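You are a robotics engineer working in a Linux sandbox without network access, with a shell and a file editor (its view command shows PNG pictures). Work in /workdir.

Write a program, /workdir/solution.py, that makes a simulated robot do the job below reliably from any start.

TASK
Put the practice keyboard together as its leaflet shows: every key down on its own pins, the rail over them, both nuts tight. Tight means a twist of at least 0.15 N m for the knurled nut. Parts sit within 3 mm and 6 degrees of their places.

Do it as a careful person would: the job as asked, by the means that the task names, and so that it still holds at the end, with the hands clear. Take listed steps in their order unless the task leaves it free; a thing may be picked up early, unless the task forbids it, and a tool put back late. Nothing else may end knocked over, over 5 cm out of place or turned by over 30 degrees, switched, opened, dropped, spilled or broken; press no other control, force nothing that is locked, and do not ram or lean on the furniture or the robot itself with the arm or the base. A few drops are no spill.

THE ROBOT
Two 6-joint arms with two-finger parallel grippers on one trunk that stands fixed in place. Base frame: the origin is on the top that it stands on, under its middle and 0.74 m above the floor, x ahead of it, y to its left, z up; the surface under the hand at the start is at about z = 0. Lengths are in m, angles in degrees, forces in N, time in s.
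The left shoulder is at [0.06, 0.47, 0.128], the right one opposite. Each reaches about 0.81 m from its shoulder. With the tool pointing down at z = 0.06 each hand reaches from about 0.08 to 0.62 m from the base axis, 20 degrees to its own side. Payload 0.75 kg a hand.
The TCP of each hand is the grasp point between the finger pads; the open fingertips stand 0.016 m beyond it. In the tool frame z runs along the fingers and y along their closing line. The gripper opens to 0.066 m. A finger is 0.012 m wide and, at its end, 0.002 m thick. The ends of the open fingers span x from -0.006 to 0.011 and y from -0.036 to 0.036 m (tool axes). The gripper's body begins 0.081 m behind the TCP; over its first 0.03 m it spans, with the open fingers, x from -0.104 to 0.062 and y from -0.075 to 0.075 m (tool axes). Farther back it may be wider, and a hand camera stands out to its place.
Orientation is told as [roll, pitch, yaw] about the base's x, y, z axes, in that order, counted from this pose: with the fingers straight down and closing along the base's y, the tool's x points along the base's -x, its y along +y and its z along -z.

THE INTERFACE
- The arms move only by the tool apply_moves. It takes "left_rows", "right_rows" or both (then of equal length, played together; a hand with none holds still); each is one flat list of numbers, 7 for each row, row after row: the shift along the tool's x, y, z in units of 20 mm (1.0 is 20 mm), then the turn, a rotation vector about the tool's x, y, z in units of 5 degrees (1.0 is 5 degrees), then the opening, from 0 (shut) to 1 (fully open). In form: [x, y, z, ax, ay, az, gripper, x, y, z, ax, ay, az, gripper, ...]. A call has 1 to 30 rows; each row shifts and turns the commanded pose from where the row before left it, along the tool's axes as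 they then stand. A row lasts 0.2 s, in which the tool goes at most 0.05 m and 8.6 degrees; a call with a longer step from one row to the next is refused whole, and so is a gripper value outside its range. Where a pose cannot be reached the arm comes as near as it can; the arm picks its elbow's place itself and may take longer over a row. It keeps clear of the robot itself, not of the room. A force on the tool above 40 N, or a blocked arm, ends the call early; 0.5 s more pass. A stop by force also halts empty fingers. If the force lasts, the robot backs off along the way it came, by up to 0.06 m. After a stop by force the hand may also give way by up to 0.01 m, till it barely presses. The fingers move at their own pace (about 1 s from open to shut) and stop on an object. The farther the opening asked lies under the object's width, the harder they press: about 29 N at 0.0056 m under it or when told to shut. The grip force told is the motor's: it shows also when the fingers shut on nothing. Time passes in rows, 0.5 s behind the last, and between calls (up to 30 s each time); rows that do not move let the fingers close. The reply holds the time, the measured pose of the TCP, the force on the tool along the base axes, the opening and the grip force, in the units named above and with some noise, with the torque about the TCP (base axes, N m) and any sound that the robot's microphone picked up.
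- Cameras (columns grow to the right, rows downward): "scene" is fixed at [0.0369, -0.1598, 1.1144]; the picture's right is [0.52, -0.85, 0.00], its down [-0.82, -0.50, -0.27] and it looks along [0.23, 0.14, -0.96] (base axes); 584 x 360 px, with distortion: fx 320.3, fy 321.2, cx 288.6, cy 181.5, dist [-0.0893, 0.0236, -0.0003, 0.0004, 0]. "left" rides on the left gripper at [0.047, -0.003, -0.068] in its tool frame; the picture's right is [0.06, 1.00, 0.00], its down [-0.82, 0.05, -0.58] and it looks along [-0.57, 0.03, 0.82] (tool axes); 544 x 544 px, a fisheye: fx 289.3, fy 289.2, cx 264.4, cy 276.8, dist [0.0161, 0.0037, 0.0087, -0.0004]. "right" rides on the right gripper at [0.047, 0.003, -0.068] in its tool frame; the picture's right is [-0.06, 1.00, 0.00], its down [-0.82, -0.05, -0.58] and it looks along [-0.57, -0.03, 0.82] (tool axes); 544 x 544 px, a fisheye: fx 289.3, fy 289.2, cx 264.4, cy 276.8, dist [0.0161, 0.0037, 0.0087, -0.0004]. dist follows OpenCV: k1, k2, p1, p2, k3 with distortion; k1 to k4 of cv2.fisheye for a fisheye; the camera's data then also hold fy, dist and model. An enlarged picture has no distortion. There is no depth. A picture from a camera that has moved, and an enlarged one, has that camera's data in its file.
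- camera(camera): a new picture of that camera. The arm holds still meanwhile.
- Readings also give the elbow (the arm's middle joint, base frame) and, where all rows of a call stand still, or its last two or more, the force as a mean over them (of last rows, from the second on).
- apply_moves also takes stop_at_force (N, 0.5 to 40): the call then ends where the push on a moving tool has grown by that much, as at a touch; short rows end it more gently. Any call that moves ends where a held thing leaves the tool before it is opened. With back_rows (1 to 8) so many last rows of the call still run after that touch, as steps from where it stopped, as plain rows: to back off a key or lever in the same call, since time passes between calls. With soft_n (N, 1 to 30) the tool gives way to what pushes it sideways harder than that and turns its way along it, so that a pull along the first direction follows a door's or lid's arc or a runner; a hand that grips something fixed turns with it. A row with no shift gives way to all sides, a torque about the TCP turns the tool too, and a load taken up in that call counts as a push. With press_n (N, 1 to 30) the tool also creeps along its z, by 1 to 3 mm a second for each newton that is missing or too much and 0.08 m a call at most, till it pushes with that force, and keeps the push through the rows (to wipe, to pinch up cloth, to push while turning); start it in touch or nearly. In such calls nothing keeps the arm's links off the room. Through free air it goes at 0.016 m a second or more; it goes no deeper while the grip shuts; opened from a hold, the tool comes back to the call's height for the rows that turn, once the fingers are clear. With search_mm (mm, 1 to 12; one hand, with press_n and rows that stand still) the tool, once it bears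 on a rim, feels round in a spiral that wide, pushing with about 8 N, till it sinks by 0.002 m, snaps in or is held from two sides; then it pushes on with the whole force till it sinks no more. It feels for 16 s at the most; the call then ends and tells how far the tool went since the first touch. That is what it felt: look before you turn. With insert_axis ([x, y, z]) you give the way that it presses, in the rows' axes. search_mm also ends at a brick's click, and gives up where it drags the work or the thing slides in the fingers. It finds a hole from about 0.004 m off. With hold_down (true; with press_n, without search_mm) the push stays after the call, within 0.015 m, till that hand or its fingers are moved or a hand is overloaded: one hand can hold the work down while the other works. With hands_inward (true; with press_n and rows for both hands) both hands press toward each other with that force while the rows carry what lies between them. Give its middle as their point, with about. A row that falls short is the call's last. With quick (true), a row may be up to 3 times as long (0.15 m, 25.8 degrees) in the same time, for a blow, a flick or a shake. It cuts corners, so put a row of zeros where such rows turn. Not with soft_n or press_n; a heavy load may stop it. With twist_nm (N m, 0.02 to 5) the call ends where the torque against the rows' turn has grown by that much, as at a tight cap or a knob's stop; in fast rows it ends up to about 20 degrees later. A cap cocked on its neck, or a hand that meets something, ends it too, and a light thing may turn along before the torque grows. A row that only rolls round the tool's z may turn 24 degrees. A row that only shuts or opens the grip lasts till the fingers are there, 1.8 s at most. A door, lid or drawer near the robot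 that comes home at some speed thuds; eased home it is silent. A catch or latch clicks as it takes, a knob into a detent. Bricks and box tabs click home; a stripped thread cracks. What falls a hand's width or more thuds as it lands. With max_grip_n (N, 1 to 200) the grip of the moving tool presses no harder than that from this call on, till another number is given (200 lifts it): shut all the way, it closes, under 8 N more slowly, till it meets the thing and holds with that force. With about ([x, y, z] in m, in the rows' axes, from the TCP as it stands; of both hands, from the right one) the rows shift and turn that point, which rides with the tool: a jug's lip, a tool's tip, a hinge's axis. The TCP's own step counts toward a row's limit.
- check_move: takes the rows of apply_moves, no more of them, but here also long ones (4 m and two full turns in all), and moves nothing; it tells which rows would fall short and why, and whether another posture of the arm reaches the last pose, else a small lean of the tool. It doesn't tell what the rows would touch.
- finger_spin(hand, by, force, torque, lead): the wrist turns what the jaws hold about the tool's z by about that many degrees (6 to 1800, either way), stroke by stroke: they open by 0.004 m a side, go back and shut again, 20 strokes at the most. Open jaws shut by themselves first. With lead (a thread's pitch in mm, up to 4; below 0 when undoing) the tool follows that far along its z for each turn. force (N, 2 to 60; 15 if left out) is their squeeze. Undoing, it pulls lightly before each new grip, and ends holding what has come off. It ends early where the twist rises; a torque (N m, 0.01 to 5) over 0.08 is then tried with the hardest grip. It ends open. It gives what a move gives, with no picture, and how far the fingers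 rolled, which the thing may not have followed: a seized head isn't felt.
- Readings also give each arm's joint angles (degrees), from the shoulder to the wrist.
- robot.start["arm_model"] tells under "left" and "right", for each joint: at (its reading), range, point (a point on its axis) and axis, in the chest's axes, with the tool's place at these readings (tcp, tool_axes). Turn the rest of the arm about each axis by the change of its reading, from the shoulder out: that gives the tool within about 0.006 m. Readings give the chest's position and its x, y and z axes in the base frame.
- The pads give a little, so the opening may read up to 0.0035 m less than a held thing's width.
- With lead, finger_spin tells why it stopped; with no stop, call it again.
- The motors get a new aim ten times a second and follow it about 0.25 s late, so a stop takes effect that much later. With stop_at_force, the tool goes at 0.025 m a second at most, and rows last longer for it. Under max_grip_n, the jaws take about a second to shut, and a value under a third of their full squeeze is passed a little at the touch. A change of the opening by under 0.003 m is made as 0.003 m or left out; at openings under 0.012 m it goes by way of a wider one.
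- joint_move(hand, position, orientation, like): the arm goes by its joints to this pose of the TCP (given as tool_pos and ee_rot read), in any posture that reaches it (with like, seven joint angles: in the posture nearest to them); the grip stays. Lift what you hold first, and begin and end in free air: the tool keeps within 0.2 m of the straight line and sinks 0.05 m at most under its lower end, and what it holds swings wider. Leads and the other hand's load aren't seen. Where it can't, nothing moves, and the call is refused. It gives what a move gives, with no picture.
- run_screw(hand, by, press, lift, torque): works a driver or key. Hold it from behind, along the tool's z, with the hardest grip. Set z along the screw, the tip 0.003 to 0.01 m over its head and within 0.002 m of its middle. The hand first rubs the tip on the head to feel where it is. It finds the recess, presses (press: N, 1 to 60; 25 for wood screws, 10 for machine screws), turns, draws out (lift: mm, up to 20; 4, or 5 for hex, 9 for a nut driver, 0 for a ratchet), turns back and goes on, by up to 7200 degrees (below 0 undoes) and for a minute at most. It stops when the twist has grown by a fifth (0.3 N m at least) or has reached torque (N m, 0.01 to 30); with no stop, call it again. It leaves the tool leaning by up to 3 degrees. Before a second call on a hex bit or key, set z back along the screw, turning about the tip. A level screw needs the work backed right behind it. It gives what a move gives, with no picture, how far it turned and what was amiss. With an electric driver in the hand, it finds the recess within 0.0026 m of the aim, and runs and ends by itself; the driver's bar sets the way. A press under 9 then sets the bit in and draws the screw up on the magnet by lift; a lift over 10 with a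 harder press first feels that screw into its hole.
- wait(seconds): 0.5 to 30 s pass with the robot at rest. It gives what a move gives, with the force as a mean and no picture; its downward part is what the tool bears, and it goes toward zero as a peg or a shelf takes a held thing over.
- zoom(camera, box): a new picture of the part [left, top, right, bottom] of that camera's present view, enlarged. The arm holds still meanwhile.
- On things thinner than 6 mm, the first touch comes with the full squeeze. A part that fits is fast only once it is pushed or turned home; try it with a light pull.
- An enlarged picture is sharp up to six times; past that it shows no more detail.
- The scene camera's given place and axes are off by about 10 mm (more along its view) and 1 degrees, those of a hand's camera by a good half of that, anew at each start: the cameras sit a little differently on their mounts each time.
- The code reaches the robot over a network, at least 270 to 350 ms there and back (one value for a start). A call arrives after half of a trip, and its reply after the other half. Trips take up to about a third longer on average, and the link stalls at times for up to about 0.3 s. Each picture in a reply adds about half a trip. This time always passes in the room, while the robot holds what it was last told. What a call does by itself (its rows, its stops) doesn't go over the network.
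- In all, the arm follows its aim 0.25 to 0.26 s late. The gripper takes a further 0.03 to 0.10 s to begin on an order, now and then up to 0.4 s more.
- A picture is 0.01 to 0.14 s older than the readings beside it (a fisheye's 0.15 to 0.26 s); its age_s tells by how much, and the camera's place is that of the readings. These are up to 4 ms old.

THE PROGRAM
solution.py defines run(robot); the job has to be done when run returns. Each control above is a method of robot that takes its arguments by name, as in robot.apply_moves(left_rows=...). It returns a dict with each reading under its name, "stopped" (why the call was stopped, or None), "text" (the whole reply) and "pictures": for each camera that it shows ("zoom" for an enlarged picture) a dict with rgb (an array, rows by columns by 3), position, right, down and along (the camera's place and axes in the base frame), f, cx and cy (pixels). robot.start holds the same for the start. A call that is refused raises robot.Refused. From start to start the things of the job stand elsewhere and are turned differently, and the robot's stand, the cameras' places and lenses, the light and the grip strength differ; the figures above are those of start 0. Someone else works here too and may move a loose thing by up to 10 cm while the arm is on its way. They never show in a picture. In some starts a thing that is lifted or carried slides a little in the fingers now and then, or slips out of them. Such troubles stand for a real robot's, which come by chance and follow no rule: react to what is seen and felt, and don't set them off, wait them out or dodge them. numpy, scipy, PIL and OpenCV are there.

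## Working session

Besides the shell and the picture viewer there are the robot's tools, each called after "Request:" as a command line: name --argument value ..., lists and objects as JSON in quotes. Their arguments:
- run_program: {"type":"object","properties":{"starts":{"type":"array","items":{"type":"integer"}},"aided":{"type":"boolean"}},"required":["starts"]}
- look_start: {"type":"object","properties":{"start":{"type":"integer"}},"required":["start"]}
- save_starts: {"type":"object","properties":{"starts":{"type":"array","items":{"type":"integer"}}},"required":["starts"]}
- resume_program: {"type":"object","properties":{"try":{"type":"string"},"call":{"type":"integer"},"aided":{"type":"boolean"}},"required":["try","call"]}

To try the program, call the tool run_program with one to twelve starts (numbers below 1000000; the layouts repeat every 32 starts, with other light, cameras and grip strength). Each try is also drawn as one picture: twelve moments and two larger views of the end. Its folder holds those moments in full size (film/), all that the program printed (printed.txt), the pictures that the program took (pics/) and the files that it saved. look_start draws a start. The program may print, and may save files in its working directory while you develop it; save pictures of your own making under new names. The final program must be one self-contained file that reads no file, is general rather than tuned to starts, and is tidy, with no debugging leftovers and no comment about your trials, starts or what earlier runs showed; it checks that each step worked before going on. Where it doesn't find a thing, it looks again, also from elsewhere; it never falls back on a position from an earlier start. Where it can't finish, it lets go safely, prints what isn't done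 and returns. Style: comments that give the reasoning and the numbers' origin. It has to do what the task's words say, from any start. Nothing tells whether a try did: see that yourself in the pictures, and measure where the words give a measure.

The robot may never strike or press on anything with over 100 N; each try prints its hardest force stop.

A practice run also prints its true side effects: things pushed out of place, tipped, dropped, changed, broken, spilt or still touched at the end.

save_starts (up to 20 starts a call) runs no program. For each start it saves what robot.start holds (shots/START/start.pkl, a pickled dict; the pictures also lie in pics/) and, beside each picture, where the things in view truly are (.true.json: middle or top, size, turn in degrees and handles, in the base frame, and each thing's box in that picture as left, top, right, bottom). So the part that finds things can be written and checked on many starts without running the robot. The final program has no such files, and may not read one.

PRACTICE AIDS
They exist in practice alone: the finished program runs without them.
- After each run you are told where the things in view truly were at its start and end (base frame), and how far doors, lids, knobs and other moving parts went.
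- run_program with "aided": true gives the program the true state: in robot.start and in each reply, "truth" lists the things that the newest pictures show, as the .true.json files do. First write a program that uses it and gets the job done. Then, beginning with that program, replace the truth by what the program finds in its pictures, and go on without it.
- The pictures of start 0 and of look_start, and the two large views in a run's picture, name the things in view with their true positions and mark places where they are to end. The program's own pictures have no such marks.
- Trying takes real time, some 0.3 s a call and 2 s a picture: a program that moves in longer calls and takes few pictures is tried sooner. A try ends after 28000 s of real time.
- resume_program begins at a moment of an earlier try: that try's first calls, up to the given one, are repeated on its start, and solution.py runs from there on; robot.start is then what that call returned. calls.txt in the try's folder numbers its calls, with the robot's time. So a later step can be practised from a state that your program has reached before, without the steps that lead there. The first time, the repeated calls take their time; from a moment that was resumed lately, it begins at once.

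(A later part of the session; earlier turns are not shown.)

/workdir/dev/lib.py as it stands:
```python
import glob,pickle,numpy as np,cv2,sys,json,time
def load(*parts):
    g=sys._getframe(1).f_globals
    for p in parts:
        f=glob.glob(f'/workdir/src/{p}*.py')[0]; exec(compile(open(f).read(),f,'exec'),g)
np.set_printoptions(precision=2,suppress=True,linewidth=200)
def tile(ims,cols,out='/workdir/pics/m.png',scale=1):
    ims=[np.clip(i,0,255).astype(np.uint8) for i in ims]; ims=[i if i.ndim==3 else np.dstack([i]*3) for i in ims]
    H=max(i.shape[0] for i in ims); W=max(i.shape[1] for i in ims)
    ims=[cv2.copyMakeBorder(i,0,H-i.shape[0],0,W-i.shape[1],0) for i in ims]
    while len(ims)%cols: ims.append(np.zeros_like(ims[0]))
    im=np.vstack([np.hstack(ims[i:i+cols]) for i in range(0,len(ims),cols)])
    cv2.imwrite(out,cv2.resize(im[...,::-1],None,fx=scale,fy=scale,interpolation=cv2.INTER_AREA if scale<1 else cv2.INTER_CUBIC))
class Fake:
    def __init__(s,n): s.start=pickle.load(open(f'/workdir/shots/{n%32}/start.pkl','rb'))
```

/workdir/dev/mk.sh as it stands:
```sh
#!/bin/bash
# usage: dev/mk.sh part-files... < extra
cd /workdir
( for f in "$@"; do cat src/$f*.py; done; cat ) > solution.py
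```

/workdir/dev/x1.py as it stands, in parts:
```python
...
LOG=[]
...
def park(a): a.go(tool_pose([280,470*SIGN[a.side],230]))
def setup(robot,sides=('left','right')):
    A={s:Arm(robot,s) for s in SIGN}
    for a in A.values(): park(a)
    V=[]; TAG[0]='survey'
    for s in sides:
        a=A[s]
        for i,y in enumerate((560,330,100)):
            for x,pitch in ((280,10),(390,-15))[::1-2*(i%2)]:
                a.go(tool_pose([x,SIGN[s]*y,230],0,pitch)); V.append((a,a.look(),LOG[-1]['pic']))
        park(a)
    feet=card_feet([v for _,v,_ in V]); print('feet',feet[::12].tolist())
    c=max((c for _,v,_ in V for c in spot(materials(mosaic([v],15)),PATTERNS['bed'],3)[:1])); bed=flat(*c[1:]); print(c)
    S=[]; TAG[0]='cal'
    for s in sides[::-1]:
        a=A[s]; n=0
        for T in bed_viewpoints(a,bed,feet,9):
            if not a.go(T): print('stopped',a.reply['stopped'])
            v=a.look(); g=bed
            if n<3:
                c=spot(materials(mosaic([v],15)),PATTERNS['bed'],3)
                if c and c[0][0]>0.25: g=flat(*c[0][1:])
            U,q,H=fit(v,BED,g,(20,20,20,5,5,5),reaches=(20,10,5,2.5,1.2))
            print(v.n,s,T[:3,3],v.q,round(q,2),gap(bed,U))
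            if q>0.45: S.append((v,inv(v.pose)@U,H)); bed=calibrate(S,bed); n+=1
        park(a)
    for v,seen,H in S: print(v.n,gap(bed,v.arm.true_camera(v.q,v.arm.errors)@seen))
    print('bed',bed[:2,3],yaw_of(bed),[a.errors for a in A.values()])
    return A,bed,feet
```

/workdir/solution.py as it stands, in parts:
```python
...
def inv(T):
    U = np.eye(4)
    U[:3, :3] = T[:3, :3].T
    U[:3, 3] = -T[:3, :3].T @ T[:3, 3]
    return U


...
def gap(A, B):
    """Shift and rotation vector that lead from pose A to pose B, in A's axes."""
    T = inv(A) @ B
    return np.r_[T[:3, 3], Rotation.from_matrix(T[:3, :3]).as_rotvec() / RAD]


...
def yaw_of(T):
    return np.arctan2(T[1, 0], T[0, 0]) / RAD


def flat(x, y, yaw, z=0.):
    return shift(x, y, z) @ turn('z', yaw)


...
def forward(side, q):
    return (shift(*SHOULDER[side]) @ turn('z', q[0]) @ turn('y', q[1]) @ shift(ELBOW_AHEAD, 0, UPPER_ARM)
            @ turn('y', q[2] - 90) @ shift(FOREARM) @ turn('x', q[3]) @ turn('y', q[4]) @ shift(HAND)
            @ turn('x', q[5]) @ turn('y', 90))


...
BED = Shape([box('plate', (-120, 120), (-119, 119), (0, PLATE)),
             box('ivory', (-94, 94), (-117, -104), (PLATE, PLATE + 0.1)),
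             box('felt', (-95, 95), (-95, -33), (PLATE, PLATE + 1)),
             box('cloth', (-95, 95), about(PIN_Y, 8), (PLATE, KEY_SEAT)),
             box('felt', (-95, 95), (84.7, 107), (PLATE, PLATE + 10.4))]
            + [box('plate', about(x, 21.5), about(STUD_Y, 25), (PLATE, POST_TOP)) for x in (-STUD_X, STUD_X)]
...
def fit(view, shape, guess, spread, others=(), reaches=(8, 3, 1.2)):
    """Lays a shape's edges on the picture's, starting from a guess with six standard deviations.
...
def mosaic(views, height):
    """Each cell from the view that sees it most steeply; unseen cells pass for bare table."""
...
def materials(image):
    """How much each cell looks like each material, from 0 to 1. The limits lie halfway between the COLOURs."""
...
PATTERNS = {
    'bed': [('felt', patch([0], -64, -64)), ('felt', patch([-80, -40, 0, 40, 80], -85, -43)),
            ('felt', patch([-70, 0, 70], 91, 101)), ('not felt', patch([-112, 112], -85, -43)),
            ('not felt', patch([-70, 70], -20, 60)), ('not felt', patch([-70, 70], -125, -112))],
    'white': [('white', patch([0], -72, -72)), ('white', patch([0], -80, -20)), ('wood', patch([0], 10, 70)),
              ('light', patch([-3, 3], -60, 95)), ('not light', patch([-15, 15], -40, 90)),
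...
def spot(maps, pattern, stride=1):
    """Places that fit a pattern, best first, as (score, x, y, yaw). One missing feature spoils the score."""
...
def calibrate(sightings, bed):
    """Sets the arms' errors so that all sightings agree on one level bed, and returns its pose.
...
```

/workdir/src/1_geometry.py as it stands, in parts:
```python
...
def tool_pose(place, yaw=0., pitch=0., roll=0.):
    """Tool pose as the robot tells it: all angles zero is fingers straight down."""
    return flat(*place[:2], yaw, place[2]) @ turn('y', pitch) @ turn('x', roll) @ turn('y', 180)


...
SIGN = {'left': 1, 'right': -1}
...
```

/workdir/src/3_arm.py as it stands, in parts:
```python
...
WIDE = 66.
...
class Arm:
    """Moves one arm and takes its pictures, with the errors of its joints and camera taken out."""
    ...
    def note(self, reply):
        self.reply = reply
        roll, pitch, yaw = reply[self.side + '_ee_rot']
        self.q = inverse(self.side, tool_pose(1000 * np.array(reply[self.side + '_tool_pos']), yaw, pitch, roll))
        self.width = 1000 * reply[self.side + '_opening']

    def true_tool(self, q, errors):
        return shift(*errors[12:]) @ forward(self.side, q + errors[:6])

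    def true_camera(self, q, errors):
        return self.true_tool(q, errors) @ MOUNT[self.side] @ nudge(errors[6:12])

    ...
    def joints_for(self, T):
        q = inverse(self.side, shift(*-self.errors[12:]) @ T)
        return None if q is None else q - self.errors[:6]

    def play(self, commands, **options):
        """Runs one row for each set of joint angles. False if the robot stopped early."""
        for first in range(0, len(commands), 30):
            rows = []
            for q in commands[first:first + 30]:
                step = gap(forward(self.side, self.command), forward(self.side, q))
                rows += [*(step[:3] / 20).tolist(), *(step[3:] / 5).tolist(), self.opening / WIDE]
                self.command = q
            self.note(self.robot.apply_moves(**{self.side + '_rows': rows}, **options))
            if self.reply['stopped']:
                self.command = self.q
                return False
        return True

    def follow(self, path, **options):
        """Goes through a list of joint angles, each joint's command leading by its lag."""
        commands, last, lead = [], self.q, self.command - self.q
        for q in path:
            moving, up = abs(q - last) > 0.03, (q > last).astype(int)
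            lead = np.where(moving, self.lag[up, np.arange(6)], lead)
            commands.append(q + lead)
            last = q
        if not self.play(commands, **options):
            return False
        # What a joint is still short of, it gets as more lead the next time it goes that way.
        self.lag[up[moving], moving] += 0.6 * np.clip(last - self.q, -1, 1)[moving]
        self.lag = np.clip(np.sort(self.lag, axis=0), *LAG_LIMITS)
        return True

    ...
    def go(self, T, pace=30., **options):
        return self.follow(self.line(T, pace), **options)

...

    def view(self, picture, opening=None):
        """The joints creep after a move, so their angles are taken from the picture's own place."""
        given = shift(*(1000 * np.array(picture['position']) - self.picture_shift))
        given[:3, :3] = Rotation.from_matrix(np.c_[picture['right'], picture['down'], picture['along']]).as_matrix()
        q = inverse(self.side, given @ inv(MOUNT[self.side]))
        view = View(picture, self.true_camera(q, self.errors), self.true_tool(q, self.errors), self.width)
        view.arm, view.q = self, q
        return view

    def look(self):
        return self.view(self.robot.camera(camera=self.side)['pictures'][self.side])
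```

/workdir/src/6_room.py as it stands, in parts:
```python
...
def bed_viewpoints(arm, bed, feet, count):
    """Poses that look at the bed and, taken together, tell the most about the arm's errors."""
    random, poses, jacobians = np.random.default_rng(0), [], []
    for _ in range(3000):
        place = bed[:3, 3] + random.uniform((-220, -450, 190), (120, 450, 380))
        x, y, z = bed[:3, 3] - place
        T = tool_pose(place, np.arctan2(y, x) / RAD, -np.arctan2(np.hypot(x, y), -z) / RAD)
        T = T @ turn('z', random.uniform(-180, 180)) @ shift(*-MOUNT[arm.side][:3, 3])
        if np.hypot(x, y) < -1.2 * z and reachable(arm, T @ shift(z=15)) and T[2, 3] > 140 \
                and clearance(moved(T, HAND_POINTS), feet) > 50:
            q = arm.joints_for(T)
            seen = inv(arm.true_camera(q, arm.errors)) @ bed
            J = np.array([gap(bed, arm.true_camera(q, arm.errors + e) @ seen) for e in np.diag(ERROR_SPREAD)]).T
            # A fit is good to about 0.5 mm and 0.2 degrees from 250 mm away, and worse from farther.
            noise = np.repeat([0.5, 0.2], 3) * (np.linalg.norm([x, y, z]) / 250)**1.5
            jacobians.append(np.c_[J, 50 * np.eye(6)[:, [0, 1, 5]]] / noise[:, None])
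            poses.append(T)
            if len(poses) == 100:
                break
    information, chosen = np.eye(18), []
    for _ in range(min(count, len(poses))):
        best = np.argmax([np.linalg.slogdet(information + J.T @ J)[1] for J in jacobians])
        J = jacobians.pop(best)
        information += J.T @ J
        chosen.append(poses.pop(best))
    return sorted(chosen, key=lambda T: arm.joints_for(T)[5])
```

Request:
run_program --starts '[0,11]'

```text
start 0: the program crashed; ended at 123 s after 60 calls; force stops 0; side effects: none; picture: runs/010_start0/film.png
truly, at the start (base frame, m): key bed middle [0.305, -0.025, 0.038], turned -99.0 degrees; red dot key middle [0.324, -0.293, 0.009], turned 94.0 degrees; sharp key middle [0.318, 0.201, 0.014], turned -89.0 degrees; orange dot key middle [0.32, 0.385, 0.009], turned -90.0 degrees; sharp key middle [0.268, -0.243, 0.014], turned -87.0 degrees; yellow dot key middle [0.308, 0.327, 0.009], turned -101.0 degrees; green dot key middle [0.299, -0.454, 0.009], turned -93.0 degrees; sharp key middle [0.354, -0.505, 0.014], turned 100.0 degrees; teal dot key middle [0.333, 0.15, 0.009], turned -87.0 degrees; sharp key middle [0.4, 0.46, 0.014], turned -106.0 degrees; blue dot key middle [0.32, -0.193, 0.009], turned -90.0 degrees; sharp key middle [0.354, -0.339, 0.014], turned -87.0 degrees; purple dot key middle [0.28, -0.387, 0.009], turned -84.0 degrees; pink dot key middle [0.292, 0.255, 0.009], turned -82.0 degrees; key stop rail middle [0.475, 0.265, 0.006], turned -90.0 degrees; knurled nut middle [0.571, -0.351, 0.007], turned 68.0 degrees
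truly, at the end (base frame, m): key bed middle [0.305, -0.025, 0.038], turned -99.0 degrees; red dot key middle [0.324, -0.293, 0.009], turned 94.0 degrees; sharp key middle [0.318, 0.201, 0.014], turned -89.0 degrees; orange dot key middle [0.32, 0.385, 0.009], turned -90.0 degrees; sharp key middle [0.268, -0.243, 0.014], turned -87.0 degrees; yellow dot key middle [0.308, 0.327, 0.009], turned -101.0 degrees; green dot key middle [0.299, -0.454, 0.009], turned -93.0 degrees; sharp key middle [0.354, -0.505, 0.014], turned 100.0 degrees; teal dot key middle [0.333, 0.15, 0.009], turned -87.0 degrees; sharp key middle [0.4, 0.46, 0.014], turned -106.0 degrees; blue dot key middle [0.32, -0.193, 0.009], turned -90.0 degrees; sharp key middle [0.354, -0.339, 0.014], turned -87.0 degrees; purple dot key middle [0.28, -0.387, 0.009], turned -84.0 degrees; pink dot key middle [0.292, 0.255, 0.009], turned -82.0 degrees; key stop rail middle [0.475, 0.265, 0.006], turned -90.0 degrees; knurled nut middle [0.571, -0.351, 0.007], turned 68.0 degrees
05]
16 right [359.33 -78.69 156.92] [47.61 19.76 79.11  8.48 71.88  5.65] 0.63 [-3.16  1.07  4.16  0.2   0.42  0.31]
17 right [ 311.11 -122.63  164.82] [ 55.89   6.75  95.12  -8.79  67.26 109.71] 0.69 [ 0.43 -0.48 -0.65  0.77 -0.27 -0.06]
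18 right [383.16 -99.7  153.91] [ 43.81  42.94  40.72   9.27 113.65 119.96] 0.68 [ 0.77  0.03 -1.   -0.14 -0.46  0.15]
19 right [301.43 -53.76 176.97] [ 65.65  36.69  47.93 -18.56 109.31 137.61] 0.66 [1.34 0.4  0.16 0.39 0.43 0.14]
20 right [ 322.72 -250.22  162.78] [ 15.03  -4.07 119.52  44.55  74.02 139.79] 0.47 [ 4.08  1.5   2.57 -0.25  0.78 -0.16]
21 left [284.21 161.27 150.55] [ -38.56   -7.38  122.7   -43.19   48.15 -126.84] 0.52 [14.25 10.38 -1.27  4.73  0.75 -3.35]
22 left [198.49  81.76 211.47] [ -88.03   -4.95  108.56   41.31   54.78 -110.23] 0.62 [-5.3   7.47  2.32  0.66  0.45  1.24]
23 left [375.77  70.13 149.2 ] [-43.85  25.63  71.98 -22.77  73.74 -56.26] 0.63 [ 1.23  1.81  1.93 -0.38  0.14 -0.02]
24 left [300.64   2.32 192.94] [-67.91  24.21  64.43  10.22  74.17 -42.3 ] 0.65 [ 0.29 -0.42 -0.24  0.32  0.36  0.2 ]
25 left [234.51 -53.53 160.33] [-79.35  37.31  48.81  19.37  85.36  34.02] 0.75 [ 0.16 -0.67  0.4   0.58  0.61  0.25]
26 left [303.56   8.21 155.71] [-58.36  18.88  81.68 -14.87  55.67  43.34] 0.64 [-0.12 -0.47  0.24 -0.01  0.4  -0.05]
Traceback (most recent call last):
  File "solution.py", line 692, in run
    A,bed,feet=setup(robot)
               ~~~~~^^^^^^^
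  File "solution.py", line 679, in setup
    if not a.go(T): print('stopped',a.reply['stopped'])
           ~~~~^^^
  File "solution.py", line 436, in go
    return self.follow(self.line(T, pace), **options)
           ~~~~~~~~~~~^^^^^^^^^^^^^^^^^^^^^^^^^^^^^^^
  File "solution.py", line 401, in follow
    if not self.play(commands, **options):
           ~~~~~~~~~^^^^^^^^^^^^^^^^^^^^^
  File "solution.py", line 387, in play
    self.note(self.robot.apply_moves(**{self.side + '_rows': rows}, **options))
              ~~~~~~~~~~~~~~~~~~~~~~^^^^^^^^^^^^^^^^^^^^^^^^^^^^^^^^^^^^^^^^^^
Refused: row 1 steps farther than a row can; nothing moved

start 11: the program crashed; ended at 61 s after 35 calls; force stops 0; side effects: none; picture: runs/010_start11/film.png
truly, at the start (base frame, m): key bed middle [0.3, -0.233, 0.038], turned -3.0 degrees; red dot key middle [0.305, -0.488, 0.009], turned -86.0 degrees; sharp key middle [0.331, -0.01, 0.014], turned -92.0 degrees; orange dot key middle [0.292, 0.196, 0.009], turned 84.0 degrees; sharp key middle [0.345, -0.442, 0.014], turned -90.0 degrees; yellow dot key middle [0.3, 0.083, 0.009], turned -90.0 degrees; green dot key middle [0.254, -0.638, 0.009], turned -89.0 degrees; sharp key middle [0.378, -0.688, 0.014], turned -102.0 degrees; teal dot key middle [0.299, -0.053, 0.009], turned -88.0 degrees; sharp key middle [0.454, 0.143, 0.014], turned -92.0 degrees; blue dot key middle [0.324, -0.404, 0.009], turned -93.0 degrees; sharp key middle [0.328, -0.534, 0.014], turned -88.0 degrees; purple dot key middle [0.264, -0.578, 0.009], turned -94.0 degrees; pink dot key middle [0.281, 0.033, 0.009], turned 93.0 degrees; key stop rail middle [0.467, -0.031, 0.006], turned -90.0 degrees; knurled nut middle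 [0.478, -0.555, 0.007], turned -73.0 degrees
truly, at the end (base frame, m): key bed middle [0.3, -0.233, 0.038], turned -3.0 degrees; red dot key middle [0.305, -0.488, 0.009], turned -86.0 degrees; sharp key middle [0.331, -0.01, 0.014], turned -92.0 degrees; orange dot key middle [0.292, 0.196, 0.009], turned 84.0 degrees; sharp key middle [0.345, -0.442, 0.014], turned -90.0 degrees; yellow dot key middle [0.3, 0.083, 0.009], turned -90.0 degrees; green dot key middle [0.254, -0.638, 0.009], turned -89.0 degrees; sharp key middle [0.378, -0.688, 0.014], turned -102.0 degrees; teal dot key middle [0.299, -0.053, 0.009], turned -88.0 degrees; sharp key middle [0.454, 0.143, 0.014], turned -92.0 degrees; blue dot key middle [0.324, -0.404, 0.009], turned -93.0 degrees; sharp key middle [0.328, -0.534, 0.014], turned -88.0 degrees; purple dot key middle [0.264, -0.578, 0.009], turned -94.0 degrees; pink dot key middle [0.281, 0.033, 0.009], turned 93.0 degrees; key stop rail middle [0.467, -0.031, 0.006], turned -90.0 degrees; knurled nut middle [0.478, -0.555, 0.007], turned -73.0 degrees
feet [[536.0, -450.0], [536.0, -378.0], [532.0, -306.0], [532.0, -234.0], [536.0, -162.0], [536.0, -90.0], [536.0, -18.0], [534.0, 542.0], [524.0, 614.0], [508.0, 686.0], [504.0, 758.0]]
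(np.float64(0.44502190129405134), np.float64(312.0), np.float64(-244.0), np.float64(0.0))
12 right [ 276.49 -201.24  155.21] [  55.86   10.92   92.37   -8.67   95.36 -142.31] 0.45 [ 6.12  9.05  3.06 -0.75 -4.24 -2.56]
13 right [ 335.29 -161.67  142.84] [ 46.88  33.38  62.19   2.67 114.   -97.93] 0.52 [ 0.39  4.86 -0.92 -1.43 -4.03 -3.2 ]
14 right [ 110.05 -263.96  143.24] [113.82 -20.83 139.49 -44.49  80.44 -64.85] 0.43 [ 4.4  -0.4   1.6  -0.89 -1.25  0.4 ]
Traceback (most recent call last):
  File "solution.py", line 692, in run
    A,bed,feet=setup(robot)
               ~~~~~^^^^^^^
  File "solution.py", line 679, in setup
    if not a.go(T): print('stopped',a.reply['stopped'])
           ~~~~^^^
  File "solution.py", line 436, in go
    return self.follow(self.line(T, pace), **options)
           ~~~~~~~~~~~^^^^^^^^^^^^^^^^^^^^^^^^^^^^^^^
  File "solution.py", line 401, in follow
    if not self.play(commands, **options):
           ~~~~~~~~~^^^^^^^^^^^^^^^^^^^^^
  File "solution.py", line 387, in play
    self.note(self.robot.apply_moves(**{self.side + '_rows': rows}, **options))
              ~~~~~~~~~~~~~~~~~~~~~~^^^^^^^^^^^^^^^^^^^^^^^^^^^^^^^^^^^^^^^^^^
Refused: row 1 steps farther than a row can; nothing moved
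```

```bash
cd /workdir; cat runs/010_start0/printed.txt; head -44 runs/010_start11/printed.txt
```

```text
feet [[532.0, -270.0], [532.0, -198.0], [526.0, -126.0], [518.0, -54.0], [516.0, 18.0], [518.0, 90.0], [526.0, 162.0], [534.0, 700.0]]
(np.float64(0.37700812656316207), np.float64(315.2120537980888), np.float64(-60.01180576257479), np.float64(261.0))
12 right [307.76 -39.88 179.55] [  59.02   51.76   18.42    3.7   126.37 -144.87] 0.42 [-20.91 -10.38 -17.33   3.3   -3.9    2.27]
13 right [ 162.76 -142.53  190.75] [  87.91  -13.62  117.88  -31.75   61.61 -110.97] 0.54 [-49.65   0.36   7.79   5.95  -0.7    3.62]
14 right [ 178.36 -120.44  187.97] [ 85.59 -14.64 123.53 -43.05  47.43 -15.96] 0.57 [ 7.39 11.34  3.35 -0.22 -0.23 -0.52]
15 right [ 368.91 -156.03  178.3 ] [ 31.86   5.23 100.07  30.63  63.63 -15.65] 0.33 [-12.3    2.13   4.79  -0.7   -0.36  -0.05]
16 right [359.33 -78.69 156.92] [47.61 19.76 79.11  8.48 71.88  5.65] 0.63 [-3.16  1.07  4.16  0.2   0.42  0.31]
17 right [ 311.11 -122.63  164.82] [ 55.89   6.75  95.12  -8.79  67.26 109.71] 0.69 [ 0.43 -0.48 -0.65  0.77 -0.27 -0.06]
18 right [383.16 -99.7  153.91] [ 43.81  42.94  40.72   9.27 113.65 119.96] 0.68 [ 0.77  0.03 -1.   -0.14 -0.46  0.15]
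19 right [301.43 -53.76 176.97] [ 65.65  36.69  47.93 -18.56 109.31 137.61] 0.66 [1.34 0.4  0.16 0.39 0.43 0.14]
20 right [ 322.72 -250.22  162.78] [ 15.03  -4.07 119.52  44.55  74.02 139.79] 0.47 [ 4.08  1.5   2.57 -0.25  0.78 -0.16]
21 left [284.21 161.27 150.55] [ -38.56   -7.38  122.7   -43.19   48.15 -126.84] 0.52 [14.25 10.38 -1.27  4.73  0.75 -3.35]
22 left [198.49  81.76 211.47] [ -88.03   -4.95  108.56   41.31   54.78 -110.23] 0.62 [-5.3   7.47  2.32  0.66  0.45  1.24]
23 left [375.77  70.13 149.2 ] [-43.85  25.63  71.98 -22.77  73.74 -56.26] 0.63 [ 1.23  1.81  1.93 -0.38  0.14 -0.02]
24 left [300.64   2.32 192.94] [-67.91  24.21  64.43  10.22  74.17 -42.3 ] 0.65 [ 0.29 -0.42 -0.24  0.32  0.36  0.2 ]
25 left [234.51 -53.53 160.33] [-79.35  37.31  48.81  19.37  85.36  34.02] 0.75 [ 0.16 -0.67  0.4   0.58  0.61  0.25]
26 left [303.56   8.21 155.71] [-58.36  18.88  81.68 -14.87  55.67  43.34] 0.64 [-0.12 -0.47  0.24 -0.01  0.4  -0.05]
Traceback (most recent call last):
  File "solution.py", line 692, in run
    A,bed,feet=setup(robot)
               ~~~~~^^^^^^^
  File "solution.py", line 679, in setup
    if not a.go(T): print('stopped',a.reply['stopped'])
           ~~~~^^^
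  File "solution.py", line 436, in go
    return self.follow(self.line(T, pace), **options)
           ~~~~~~~~~~~^^^^^^^^^^^^^^^^^^^^^^^^^^^^^^^
  File "solution.py", line 401, in follow
    if not self.play(commands, **options):
           ~~~~~~~~~^^^^^^^^^^^^^^^^^^^^^
  File "solution.py", line 387, in play
    self.note(self.robot.apply_moves(**{self.side + '_rows': rows}, **options))
              ~~~~~~~~~~~~~~~~~~~~~~^^^^^^^^^^^^^^^^^^^^^^^^^^^^^^^^^^^^^^^^^^
Refused: row 1 steps farther than a row can; nothing moved
feet [[536.0, -450.0], [536.0, -378.0], [532.0, -306.0], [532.0, -234.0], [536.0, -162.0], [536.0, -90.0], [536.0, -18.0], [534.0, 542.0], [524.0, 614.0], [508.0, 686.0], [504.0, 758.0]]
(np.float64(0.44502190129405134), np.float64(312.0), np.float64(-244.0), np.float64(0.0))
12 right [ 276.49 -201.24  155.21] [  55.86   10.92   92.37   -8.67   95.36 -142.31] 0.45 [ 6.12  9.05  3.06 -0.75 -4.24 -2.56]
13 right [ 335.29 -161.67  142.84] [ 46.88  33.38  62.19   2.67 114.   -97.93] 0.52 [ 0.39  4.86 -0.92 -1.43 -4.03 -3.2 ]
14 right [ 110.05 -263.96  143.24] [113.82 -20.83 139.49 -44.49  80.44 -64.85] 0.43 [ 4.4  -0.4   1.6  -0.89 -1.25  0.4 ]
Traceback (most recent call last):
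  File "solution.py", line 692, in run
    A,bed,feet=setup(robot)
               ~~~~~^^^^^^^
  File "solution.py", line 679, in setup
    if not a.go(T): print('stopped',a.reply['stopped'])
           ~~~~^^^
  File "solution.py", line 436, in go
    return self.follow(self.line(T, pace), **options)
           ~~~~~~~~~~~^^^^^^^^^^^^^^^^^^^^^^^^^^^^^^^
  File "solution.py", line 401, in follow
    if not self.play(commands, **options):
           ~~~~~~~~~^^^^^^^^^^^^^^^^^^^^^
  File "solution.py", line 387, in play
    self.note(self.robot.apply_moves(**{self.side + '_rows': rows}, **options))
              ~~~~~~~~~~~~~~~~~~~~~~^^^^^^^^^^^^^^^^^^^^^^^^^^^^^^^^^^^^^^^^^^
Refused: row 1 steps farther than a row can; nothing moved
```

```bash
cd /workdir/src && python3 - <<'EOF'
s=open('3_arm.py').read()
a=s.index("    def play("); b=s.index("    def follow(")
s=s[:a]+'''    def play(self, commands, **options):
        """Runs through a list of commanded joint angles. False if the robot stopped early."""
        rows = []
        for q in commands:
            step = gap(forward(self.side, self.command), forward(self.side, q))
            # A row may go 50 mm and 8.6 degrees, and is given in units of 20 mm and 5 degrees.
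            count = int(max(np.linalg.norm(step[:3]) / 40, np.linalg.norm(step[3:]) / 7)) + 1
            for part in np.linspace(self.command, q, count + 1)[1:]:
                step = gap(forward(self.side, self.command), forward(self.side, part))
                rows += [*(step[:3] / 20).tolist(), *(step[3:] / 5).tolist(), self.opening / WIDE]
                self.command = part
        for first in range(0, len(rows), 7 * 30):
            self.note(self.robot.apply_moves(**{self.side + '_rows': rows[first:first + 7 * 30]}, **options))
            if self.reply['stopped']:
                self.command = self.q
                return False
        return True

'''+s[b:]
s=s.replace("view.arm, view.q = self, q","view.arm, view.q = self, q").replace("def view(self, picture, opening=None)","def view(self, picture)")
open('3_arm.py','w').write(s)
s=open('6_room.py').read()
s=s.replace("poses.append(T)","poses.append(q)").replace("return sorted(chosen, key=lambda T: arm.joints_for(T)[5])","return sorted(chosen, key=lambda q: q[5])").replace('"""Poses that look at the bed','"""Joint angles that look at the bed')
open('6_room.py','w').write(s)
s=open('../dev/x1.py').read()
a=s.index("    S=[]; TAG[0]='cal'")
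s=s[:a]+'''    S=[]; C=[]; TAG[0]='cal'
    for s in sides[::-1]:
        a=A[s]; n=0
        for q in bed_viewpoints(a,bed,feet,9):
            if not a.go(a.true_tool(q,a.errors)): print('stopped',a.reply['stopped'])
            v=a.look(); g=bed; C.append(v)
            if n<3:
                c=spot(materials(mosaic([v],15)),PATTERNS['bed'],3)
                if c and c[0][0]>0.25: g=flat(*c[0][1:])
            U,q,H=fit(v,BED,g,(20,20,20,5,5,5),reaches=(20,10,5,2.5,1.2))
            if q>0.45: S.append((v,inv(v.pose)@U,H)); bed=calibrate(S,bed); n+=1
        park(a)
    for rep in range(2):
        S=[]
        for v in C:
            v.pose,v.tool=v.arm.true_camera(v.q,v.arm.errors),v.arm.true_tool(v.q,v.arm.errors)
            U,v.quality,H=fit(v,BED,bed,(4,4,4,1,1,1),reaches=(4,2,1.2))
            if v.quality>0.45: S.append((v,inv(v.pose)@U,H))
        bed=calibrate(S,bed)
    for v,seen,H in S: print(v.n,round(v.quality,2),gap(bed,v.arm.true_camera(v.q,v.arm.errors)@seen))
    print('bed',bed[:2,3],yaw_of(bed),[a.errors for a in A.values()])
    return A,bed,feet
import builtins,traceback
def print(*a):
    with open('log.txt','a') as f: builtins.print(*a,file=f)
def run(robot):
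    try: main(robot)
    except Exception: builtins.print(traceback.format_exc()[-700:])
    finally: pickle.dump(LOG,open('log.pkl','wb'))
'''
open('../dev/x1.py','w').write(s)
EOF
cd ..; sed -n '/^def run/,$p' solution.py | sed 's/^def run/def main/; /pickle.dump/d' > /tmp/main.py; cat dev/x1.py /tmp/main.py | dev/mk.sh 1 2 3 4 5 6
```

```text
(no output)
```

Request:
run_program --starts '[0,11]'

```text
start 0: the program ran to its end; ended at 413 s after 286 calls; force stops 0; side effects: none; picture: runs/011_start0/film.png
truly, at the start (base frame, m): key bed middle [0.305, -0.025, 0.038], turned -99.0 degrees; red dot key middle [0.324, -0.293, 0.009], turned 94.0 degrees; sharp key middle [0.318, 0.201, 0.014], turned -89.0 degrees; orange dot key middle [0.32, 0.385, 0.009], turned -90.0 degrees; sharp key middle [0.268, -0.243, 0.014], turned -87.0 degrees; yellow dot key middle [0.308, 0.327, 0.009], turned -101.0 degrees; green dot key middle [0.299, -0.454, 0.009], turned -93.0 degrees; sharp key middle [0.354, -0.505, 0.014], turned 100.0 degrees; teal dot key middle [0.333, 0.15, 0.009], turned -87.0 degrees; sharp key middle [0.4, 0.46, 0.014], turned -106.0 degrees; blue dot key middle [0.32, -0.193, 0.009], turned -90.0 degrees; sharp key middle [0.354, -0.339, 0.014], turned -87.0 degrees; purple dot key middle [0.28, -0.387, 0.009], turned -84.0 degrees; pink dot key middle [0.292, 0.255, 0.009], turned -82.0 degrees; key stop rail middle [0.475, 0.265, 0.006], turned -90.0 degrees; knurled nut middle [0.571, -0.351, 0.007], turned 68.0 degrees
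truly, at the end (base frame, m): key bed middle [0.305, -0.025, 0.038], turned -99.0 degrees; red dot key middle [0.324, -0.293, 0.009], turned 94.0 degrees; sharp key middle [0.318, 0.201, 0.014], turned -89.0 degrees; orange dot key middle [0.32, 0.385, 0.009], turned -90.0 degrees; sharp key middle [0.268, -0.243, 0.014], turned -87.0 degrees; yellow dot key middle [0.308, 0.327, 0.009], turned -101.0 degrees; green dot key middle [0.299, -0.454, 0.009], turned -93.0 degrees; sharp key middle [0.354, -0.505, 0.014], turned 100.0 degrees; teal dot key middle [0.333, 0.15, 0.009], turned -87.0 degrees; sharp key middle [0.4, 0.46, 0.014], turned -106.0 degrees; blue dot key middle [0.32, -0.193, 0.009], turned -90.0 degrees; sharp key middle [0.354, -0.339, 0.014], turned -87.0 degrees; purple dot key middle [0.28, -0.387, 0.009], turned -84.0 degrees; pink dot key middle [0.292, 0.255, 0.009], turned -82.0 degrees; key stop rail middle [0.475, 0.265, 0.006], turned -90.0 degrees; knurled nut middle [0.571, -0.351, 0.007], turned 68.0 degrees

start 11: the program ran to its end; ended at 345 s after 207 calls; force stops 0; side effects: none; picture: runs/011_start11/film.png
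truly, at the start (base frame, m): key bed middle [0.3, -0.233, 0.038], turned -3.0 degrees; red dot key middle [0.305, -0.488, 0.009], turned -86.0 degrees; sharp key middle [0.331, -0.01, 0.014], turned -92.0 degrees; orange dot key middle [0.292, 0.196, 0.009], turned 84.0 degrees; sharp key middle [0.345, -0.442, 0.014], turned -90.0 degrees; yellow dot key middle [0.3, 0.083, 0.009], turned -90.0 degrees; green dot key middle [0.254, -0.638, 0.009], turned -89.0 degrees; sharp key middle [0.378, -0.688, 0.014], turned -102.0 degrees; teal dot key middle [0.299, -0.053, 0.009], turned -88.0 degrees; sharp key middle [0.454, 0.143, 0.014], turned -92.0 degrees; blue dot key middle [0.324, -0.404, 0.009], turned -93.0 degrees; sharp key middle [0.328, -0.534, 0.014], turned -88.0 degrees; purple dot key middle [0.264, -0.578, 0.009], turned -94.0 degrees; pink dot key middle [0.281, 0.033, 0.009], turned 93.0 degrees; key stop rail middle [0.467, -0.031, 0.006], turned -90.0 degrees; knurled nut middle [0.478, -0.555, 0.007], turned -73.0 degrees
truly, at the end (base frame, m): key bed middle [0.3, -0.233, 0.038], turned -3.0 degrees; red dot key middle [0.305, -0.488, 0.009], turned -86.0 degrees; sharp key middle [0.331, -0.01, 0.014], turned -92.0 degrees; orange dot key middle [0.292, 0.196, 0.009], turned 84.0 degrees; sharp key middle [0.345, -0.442, 0.014], turned -90.0 degrees; yellow dot key middle [0.3, 0.083, 0.009], turned -90.0 degrees; green dot key middle [0.254, -0.638, 0.009], turned -89.0 degrees; sharp key middle [0.378, -0.688, 0.014], turned -102.0 degrees; teal dot key middle [0.299, -0.053, 0.009], turned -88.0 degrees; sharp key middle [0.454, 0.143, 0.014], turned -92.0 degrees; blue dot key middle [0.324, -0.404, 0.009], turned -93.0 degrees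; sharp key middle [0.328, -0.534, 0.014], turned -88.0 degrees; purple dot key middle [0.264, -0.578, 0.009], turned -94.0 degrees; pink dot key middle [0.281, 0.033, 0.009], turned 93.0 degrees; key stop rail middle [0.467, -0.031, 0.006], turned -90.0 degrees; knurled nut middle [0.478, -0.555, 0.007], turned -73.0 degrees
```

```bash
cd /workdir; tail -n +3 runs/011_start0/log.txt; sed -n 3,22p runs/011_start11/log.txt
```

```text
12 0.5 [ 2.32 -0.22 -2.21 -0.12 -0.52 -0.08]
13 0.53 [-0.85 -0.04 -0.63  0.62  0.01 -0.02]
14 0.61 [-0.08  0.28 -0.65  0.4   0.08  0.01]
16 0.63 [-0.21  0.35  0.64  0.36 -0.07 -0.  ]
17 0.66 [ 0.33 -0.46 -0.13  0.64 -0.22 -0.08]
18 0.64 [-0.68  0.53  0.16 -0.09 -0.29 -0.07]
19 0.66 [-0.18 -0.3   0.55  0.28  0.07  0.15]
20 0.53 [-0.46 -0.18 -0.03 -0.12  0.13 -0.17]
21 0.52 [ 0.22  0.24 -0.21 -0.06  0.14  0.07]
22 0.57 [-0.53  0.08  0.07  0.01 -0.03  0.02]
23 0.62 [-0.12  0.03 -0.13  0.33 -0.15  0.01]
24 0.61 [ 0.25 -0.19 -0.47  0.03 -0.02  0.06]
25 0.74 [ 0.19 -0.28  0.04  0.22  0.08  0.05]
26 0.62 [ 0.04 -0.19  0.34  0.05  0.08 -0.04]
27 0.54 [ 0.39  0.63 -1.28  0.53  0.13  0.16]
28 0.6 [ 0.01 -0.15 -0.03  0.11 -0.14  0.05]
29 0.53 [-0.46  1.19  2.01  0.3   0.37 -0.26]
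bed [302.78 -21.78] -97.68854802543636 [array([ 1.33,  0.28,  0.15, -2.17,  2.24, -2.57,  0.62,  3.24, -1.48, -0.4 , -0.44, -0.49,  0.01,  1.83,  1.31]), array([-0.52, -0.21,  0.31,  4.15, -1.31,  1.58,  6.62,  2.54, -7.55, -0.71,  0.07,  0.06, -0.01, -1.83,  0.14])]
(130, 0, 40) 90 every row is in reach
(110, 0, 40) 90 every row is in reach
(90, 0, 40) 90 right hand would fall short: row 1 (row 1: the arm would meet the robot's body; short by 0.005 m and 2.0 degrees; no clear posture reaches the last pose from here; it does with the tool turned by [0.0
(70, 0, 40) 90 right hand would fall short: row 1 (row 1: the arm would meet the robot's body; short by 0.028 m and 12.0 degrees; no clear posture reaches the last pose from here)
(90, -60, 40) 90 every row is in reach
(90, -60, 40) -90 every row is in reach
(60, -100, 40) 0 every row is in reach
(110, 0, 40) 0 every row is in reach
(150, 0, 40) 180 every row is in reach
[ 377.96 -309.91   90.  ] True 15 [-0.09  2.43 -2.44 -0.42  0.17 -0.14] [ 0.57  0.19 -0.12  0.08  0.07  0.09]
      [ 0.91 -0.1  -0.05  0.   -0.04  0.15]
      [0.92 0.01 0.44 0.03 0.05 0.19]
      [ 0.13  0.11  0.33  0.05 -0.08 -0.06]
[295.5  -15.89 125.  ] False 25 [-3.98 -0.23  3.65  0.58 -0.17  0.75] [ 0.88 -0.5  -1.18  0.07  0.12  0.03]
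      [-0.44 -1.25 -1.66  0.05  0.   -0.12]
      [-0.96 -0.54 -1.35  0.16  0.    0.02]
      [ 0.38 -0.51  0.16  0.27  0.    0.09]
[284.2 -99.6 125. ] True 10 [-1.09  1.09 -0.6  -0.74 -0.36  0.07] [-0.09 -0.23 -0.44 -0.03 -0.07  0.16]
      [ 0.3  -0.61 -0.54 -0.03 -0.09 -0.09]
      [-0.81 -0.69 -0.38 -0.23 -0.1   0.06]
      [-0.51 -0.63  1.14  0.18  0.08  0.11]
[ 327.96 -415.33   90.  ] True 11 [ 0.84  3.35 -0.17 -0.81  0.04  0.15] [-0.1  -0.03  0.39 -0.1   0.2   0.03]
      [ 0.15 -0.93  0.62  0.11 -0.2   0.2 ]
      [ 0.36  0.64  0.65 -0.13  0.38 -0.17]
      [-0.37  0.31  0.07  0.07 -0.02 -0.01]
[285.9  -87.02 125.  ] True 1 [-1.83 -0.3  -0.68  0.49 -0.62  0.18] [-0.26  0.19  1.46  0.51 -0.32  0.19]
      [-0.3  -0.05  1.41  0.22  0.17  0.33]
      [-2.08 -1.    0.11  0.19 -0.35  0.08]
      [-0.98 -0.94  1.57  0.09 -0.27 -0.15]
[291.78 -43.47 125.  ] True 8 [-1.54 -0.04  0.84  0.4  -0.36  0.24] [ 0.37 -0.08 -0.08  0.09  0.03 -0.17]
      [ 0.55 -1.26  1.3   0.1   0.12  0.  ]
      [-0.33 -1.14  2.15  0.5   0.1   0.04]
      [-0.31  0.57 -0.21  0.    0.01  0.07]
[ 387.4  -494.49   90.  ] True 20 [-0.29  3.49  0.99 -1.04 -0.18  0.26] [ 0.23  0.18 -1.4  -0.16 -0.12  0.01]
      [ 0.92 -0.13  0.31 -0.03 -0.11  0.18]
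      [ 0.15 -0.39  0.38 -0.09 -0.02  0.02]
      [ 0.67 -0.29  0.57 -0.06 -0.02 -0.02]
[286.94 -79.3  125.  ] True 2 [-2.63 -0.8  -1.5   0.49 -1.09 -0.07] [-0.54  0.08  1.01  0.31 -0.3  -0.06]
      [-0.15 -0.84 -0.51  0.31 -0.21 -0.13]
      [-0.34  0.9   0.52 -0.28  0.08 -0.07]
      [-3.68 -1.06  0.03  0.4  -0.93 -0.01]
[289.97 -56.89 125.  ] True 1 [ 0.38 -1.49 -1.74  0.28  0.19  0.13] [-0.29 -0.2  -0.08 -0.03  0.09  0.15]
      [-2.26 -0.51  1.62 -0.05 -0.43 -0.06]
      [-1.44 -0.37  1.3   0.36 -0.05 -0.05]
      [-0.13  0.99 -0.63 -0.12  0.17  0.08]
[ 332.43 -342.31   90.  ] True 4 [ 0.11  0.73 -2.31 -0.68 -0.46  0.14] [ 0.04 -0.14  0.54  0.14  0.2  -0.18]
      [ 0.14  1.91  0.22 -0.32  0.23  0.28]
      [ 0.46  0.25  0.58 -0.01 -0.    0.04]
      [-0.63  0.33  0.57  0.02 -0.12 -0.  ]
[293.27 -32.44 125.  ] True 20 [-0.62  0.17 -0.7   0.33 -0.32  0.21] [-0.24  0.14  1.1   0.12 -0.03  0.03]
      [-1.39 -0.33  0.06 -0.18 -0.04  0.09]
      [-1.06 -1.    0.69  0.02 -0.04  0.14]
      [ 0.31  0.52  0.89 -0.07 -0.15 -0.01]
[291.15 -48.08 125.  ] True 20 [-1.4  -0.2  -1.15  0.07 -0.09 -0.04] [ 0.27 -0.42  0.16 -0.11  0.22 -0.02]
      [-0.77 -0.97 -0.28 -0.12 -0.09  0.04]
      [ 0.91 -0.23  1.25  0.01  0.31  0.18]
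      [-0.19 -0.3   0.84  0.09 -0.11  0.04]
13 0.5 [ 0.08  0.09  0.33 -0.02 -0.14  0.04]
17 0.52 [ 0.45 -0.59 -0.87 -0.17 -0.02  0.04]
18 0.45 [-0.27  0.1   0.21 -0.07  0.01 -0.02]
21 0.56 [-0.56  1.71  1.31  1.46  0.16  0.07]
22 0.63 [ 0.72 -0.55 -0.4   0.04 -0.12 -0.19]
23 0.49 [-0.06 -0.08 -0.11 -0.12  0.15  0.05]
24 0.48 [-0.17  0.06 -0.04 -0.13  0.09 -0.17]
27 0.5 [ 0.03  0.37  0.23 -0.08 -0.03  0.21]
28 0.55 [-0.07 -0.61 -0.67 -0.19  0.04 -0.05]
bed [ 296.78 -231.86] -2.9195507788169786 [array([-1.46,  0.29, -0.02,  4.66,  1.07,  3.99,  1.23,  2.75,  1.57,  0.44,  0.22,  0.4 , -0.04, -0.52, -0.51]), array([-1.3 ,  0.1 , -0.34,  3.53,  1.71, -1.81, -3.54,  3.04,  3.59,  0.45,  0.26,  0.11,  0.04,  0.52, -0.56])]
(130, 0, 40) 90 every row is in reach
(110, 0, 40) 90 every row is in reach
(90, 0, 40) 90 right hand would fall short: row 1 (row 1: the arm would meet the robot's body; short by 0.006 m and 3.0 degrees; no clear posture reaches the last pose from here; it does with the tool turned by [-21
(70, 0, 40) 90 right hand would fall short: row 1 (row 1: the arm would meet the robot's body; short by 0.028 m and 12.0 degrees; no clear posture reaches the last pose from here)
(90, -60, 40) 90 every row is in reach
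(90, -60, 40) -90 every row is in reach
(60, -100, 40) 0 every row is in reach
(110, 0, 40) 0 every row is in reach
(150, 0, 40) 180 every row is in reach
[ 377.96 -309.91   90.  ] True 6 [ 1.06  0.18 -0.42 -0.43  0.04 -0.17] [ 0.08  0.25 -0.89 -0.31 -0.05  0.13]
```

```bash
cd /workdir; ( cat dev/x1.py; cat <<'EOF'
def main(robot):
    A={s:Arm(robot,s) for s in SIGN}; R=A['right']; park(A['left'])
    R.go(tool_pose([300,-50,150])); q0=R.command.copy(); rng=np.random.default_rng(0)
    out={}
    for n in (1,4):
        D=[]
        for i in range(110):
            q,c=R.q,R.command
            c1=q0+rng.uniform(-1,1,6)*[0.7,1.8,1.4,1,1,1]
            R.play(list(np.linspace(c,c1,n+1)[1:])); D.append((q,c,c1,R.q))
        out[n]=np.array(D)
    for name,prof in (('ramp',[.8,.6,.4,.2,0]),('ease',[.7,.45,.25,.1,.03,0]),('dither',[.5,-.35,.25,-.18,.12,-.08,.05,0,0])):
        D=[]
        for i in range(14):
            c1=q0+rng.uniform(-1,1,6); d=np.array([1.5,-4,-3,2,2,2])
            R.play([c1+d,c1+d,c1+d]+[c1+d*p for p in prof]); D.append(c1-R.q)
        print(name,np.mean(D,0),np.std(D,0))
    LOG.append(out)
EOF
) | dev/mk.sh 1 2 3 4 5 6
cat >> dev/lib.py <<'EOF'
def overlay(g,view,shape,T,others=(),scale=1.5,reach=1.2):
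    im=cv2.resize(view.rgb,None,fx=scale,fy=scale,interpolation=cv2.INTER_CUBIC).clip(0,255).astype(np.uint8)
    e=g['find_edges'](view,shape,T,list(others),reach)
    if e is None: return im
    P,u,n,sc,off,score=e; w=(score*np.exp(-0.5*(off/np.hypot(0.24*sc,0.6)[:,None])**2)).sum(1)
    for p,k in zip(u,w): cv2.circle(im,tuple(map(int,(p+0.5)*scale)),1,(0,255,255) if k>0.3 else (255,0,255),-1)
    return im
def views(g,path,final=True):
    st=int(path.split('start')[1].split('/')[0]); log=pickle.load(open(path+'/log.pkl','rb')); out=[]
    A={s:g['Arm'](Fake(st),s) for s in ('left','right')}
    log=[l for l in log if 'pic' in l]
    for s,a in A.items():
        L=[l for l in log if l['side']==s]
        if L: a.errors=L[-1]['errors']
    for l in log:
        a=A[l['side']]; e=a.errors if final else l['errors']
        v=g['View'](l['pic'],a.true_camera(l['q'],e),a.true_tool(l['q'],e),l['width']); v.arm=a; v.q=l['q']; v.tag=l['tag']; v.n=len(out); v.log=l; out.append(v)
    return A,out
EOF
cd dev; cat > s4.py <<'EOF'
from lib import *
load(1,2,3,4,5)
A,V=views(globals(),'/workdir/runs/011_start0'); bed=flat(302.78,-21.78,-97.69)
ims=[]
for i in (12,17,25):
    T,q,H=fit(V[i],BED,bed,(4,4,4,1,1,1),reaches=(4,2,1.2)); ims.append(overlay(globals(),V[i],BED,T,scale=1.2))
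for i in (31,33,35): ims.append(cv2.resize(255*(V[i].rgb/255)**0.6,None,fx=1.2,fy=1.2))
tile(ims,3)
EOF
python3 s4.py
```

```text
(no output)
```

Request:
run_program --starts '[3]'

```text
start 3: the program ran to its end; ended at 431 s after 264 calls; force stops 0; side effects: none; picture: runs/012_start3/film.png
truly, at the start (base frame, m): key bed middle [0.325, -0.03, 0.038], turned -91.0 degrees; red dot key middle [0.303, -0.285, 0.009], turned -86.0 degrees; sharp key middle [0.345, 0.192, 0.014], turned -90.0 degrees; orange dot key middle [0.313, 0.428, 0.009], turned -79.0 degrees; sharp key middle [0.345, -0.242, 0.014], turned -90.0 degrees; yellow dot key middle [0.286, 0.287, 0.009], turned -90.0 degrees; green dot key middle [0.335, -0.44, 0.009], turned -85.0 degrees; sharp key middle [0.36, -0.489, 0.014], turned -91.0 degrees; teal dot key middle [0.341, 0.15, 0.009], turned -94.0 degrees; sharp key middle [0.311, 0.346, 0.014], turned -84.0 degrees; blue dot key middle [0.328, -0.189, 0.009], turned -88.0 degrees; sharp key middle [0.378, -0.34, 0.014], turned 86.0 degrees; purple dot key middle [0.308, -0.383, 0.009], turned -93.0 degrees; pink dot key middle [0.321, 0.231, 0.009], turned -92.0 degrees; key stop rail middle [0.502, 0.352, 0.006], turned -80.0 degrees; knurled nut middle [0.59, -0.284, 0.007], turned 59.0 degrees
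truly, at the end (base frame, m): key bed middle [0.325, -0.03, 0.038], turned -91.0 degrees; red dot key middle [0.303, -0.285, 0.009], turned -86.0 degrees; sharp key middle [0.345, 0.192, 0.014], turned -90.0 degrees; orange dot key middle [0.313, 0.428, 0.009], turned -79.0 degrees; sharp key middle [0.345, -0.242, 0.014], turned -90.0 degrees; yellow dot key middle [0.286, 0.287, 0.009], turned -90.0 degrees; green dot key middle [0.335, -0.44, 0.009], turned -85.0 degrees; sharp key middle [0.36, -0.489, 0.014], turned -91.0 degrees; teal dot key middle [0.341, 0.15, 0.009], turned -94.0 degrees; sharp key middle [0.311, 0.346, 0.014], turned -84.0 degrees; blue dot key middle [0.328, -0.189, 0.009], turned -88.0 degrees; sharp key middle [0.378, -0.34, 0.014], turned 86.0 degrees; purple dot key middle [0.308, -0.383, 0.009], turned -93.0 degrees; pink dot key middle [0.321, 0.231, 0.009], turned -92.0 degrees; key stop rail middle [0.502, 0.352, 0.006], turned -80.0 degrees; knurled nut middle [0.59, -0.284, 0.007], turned 59.0 degrees
```

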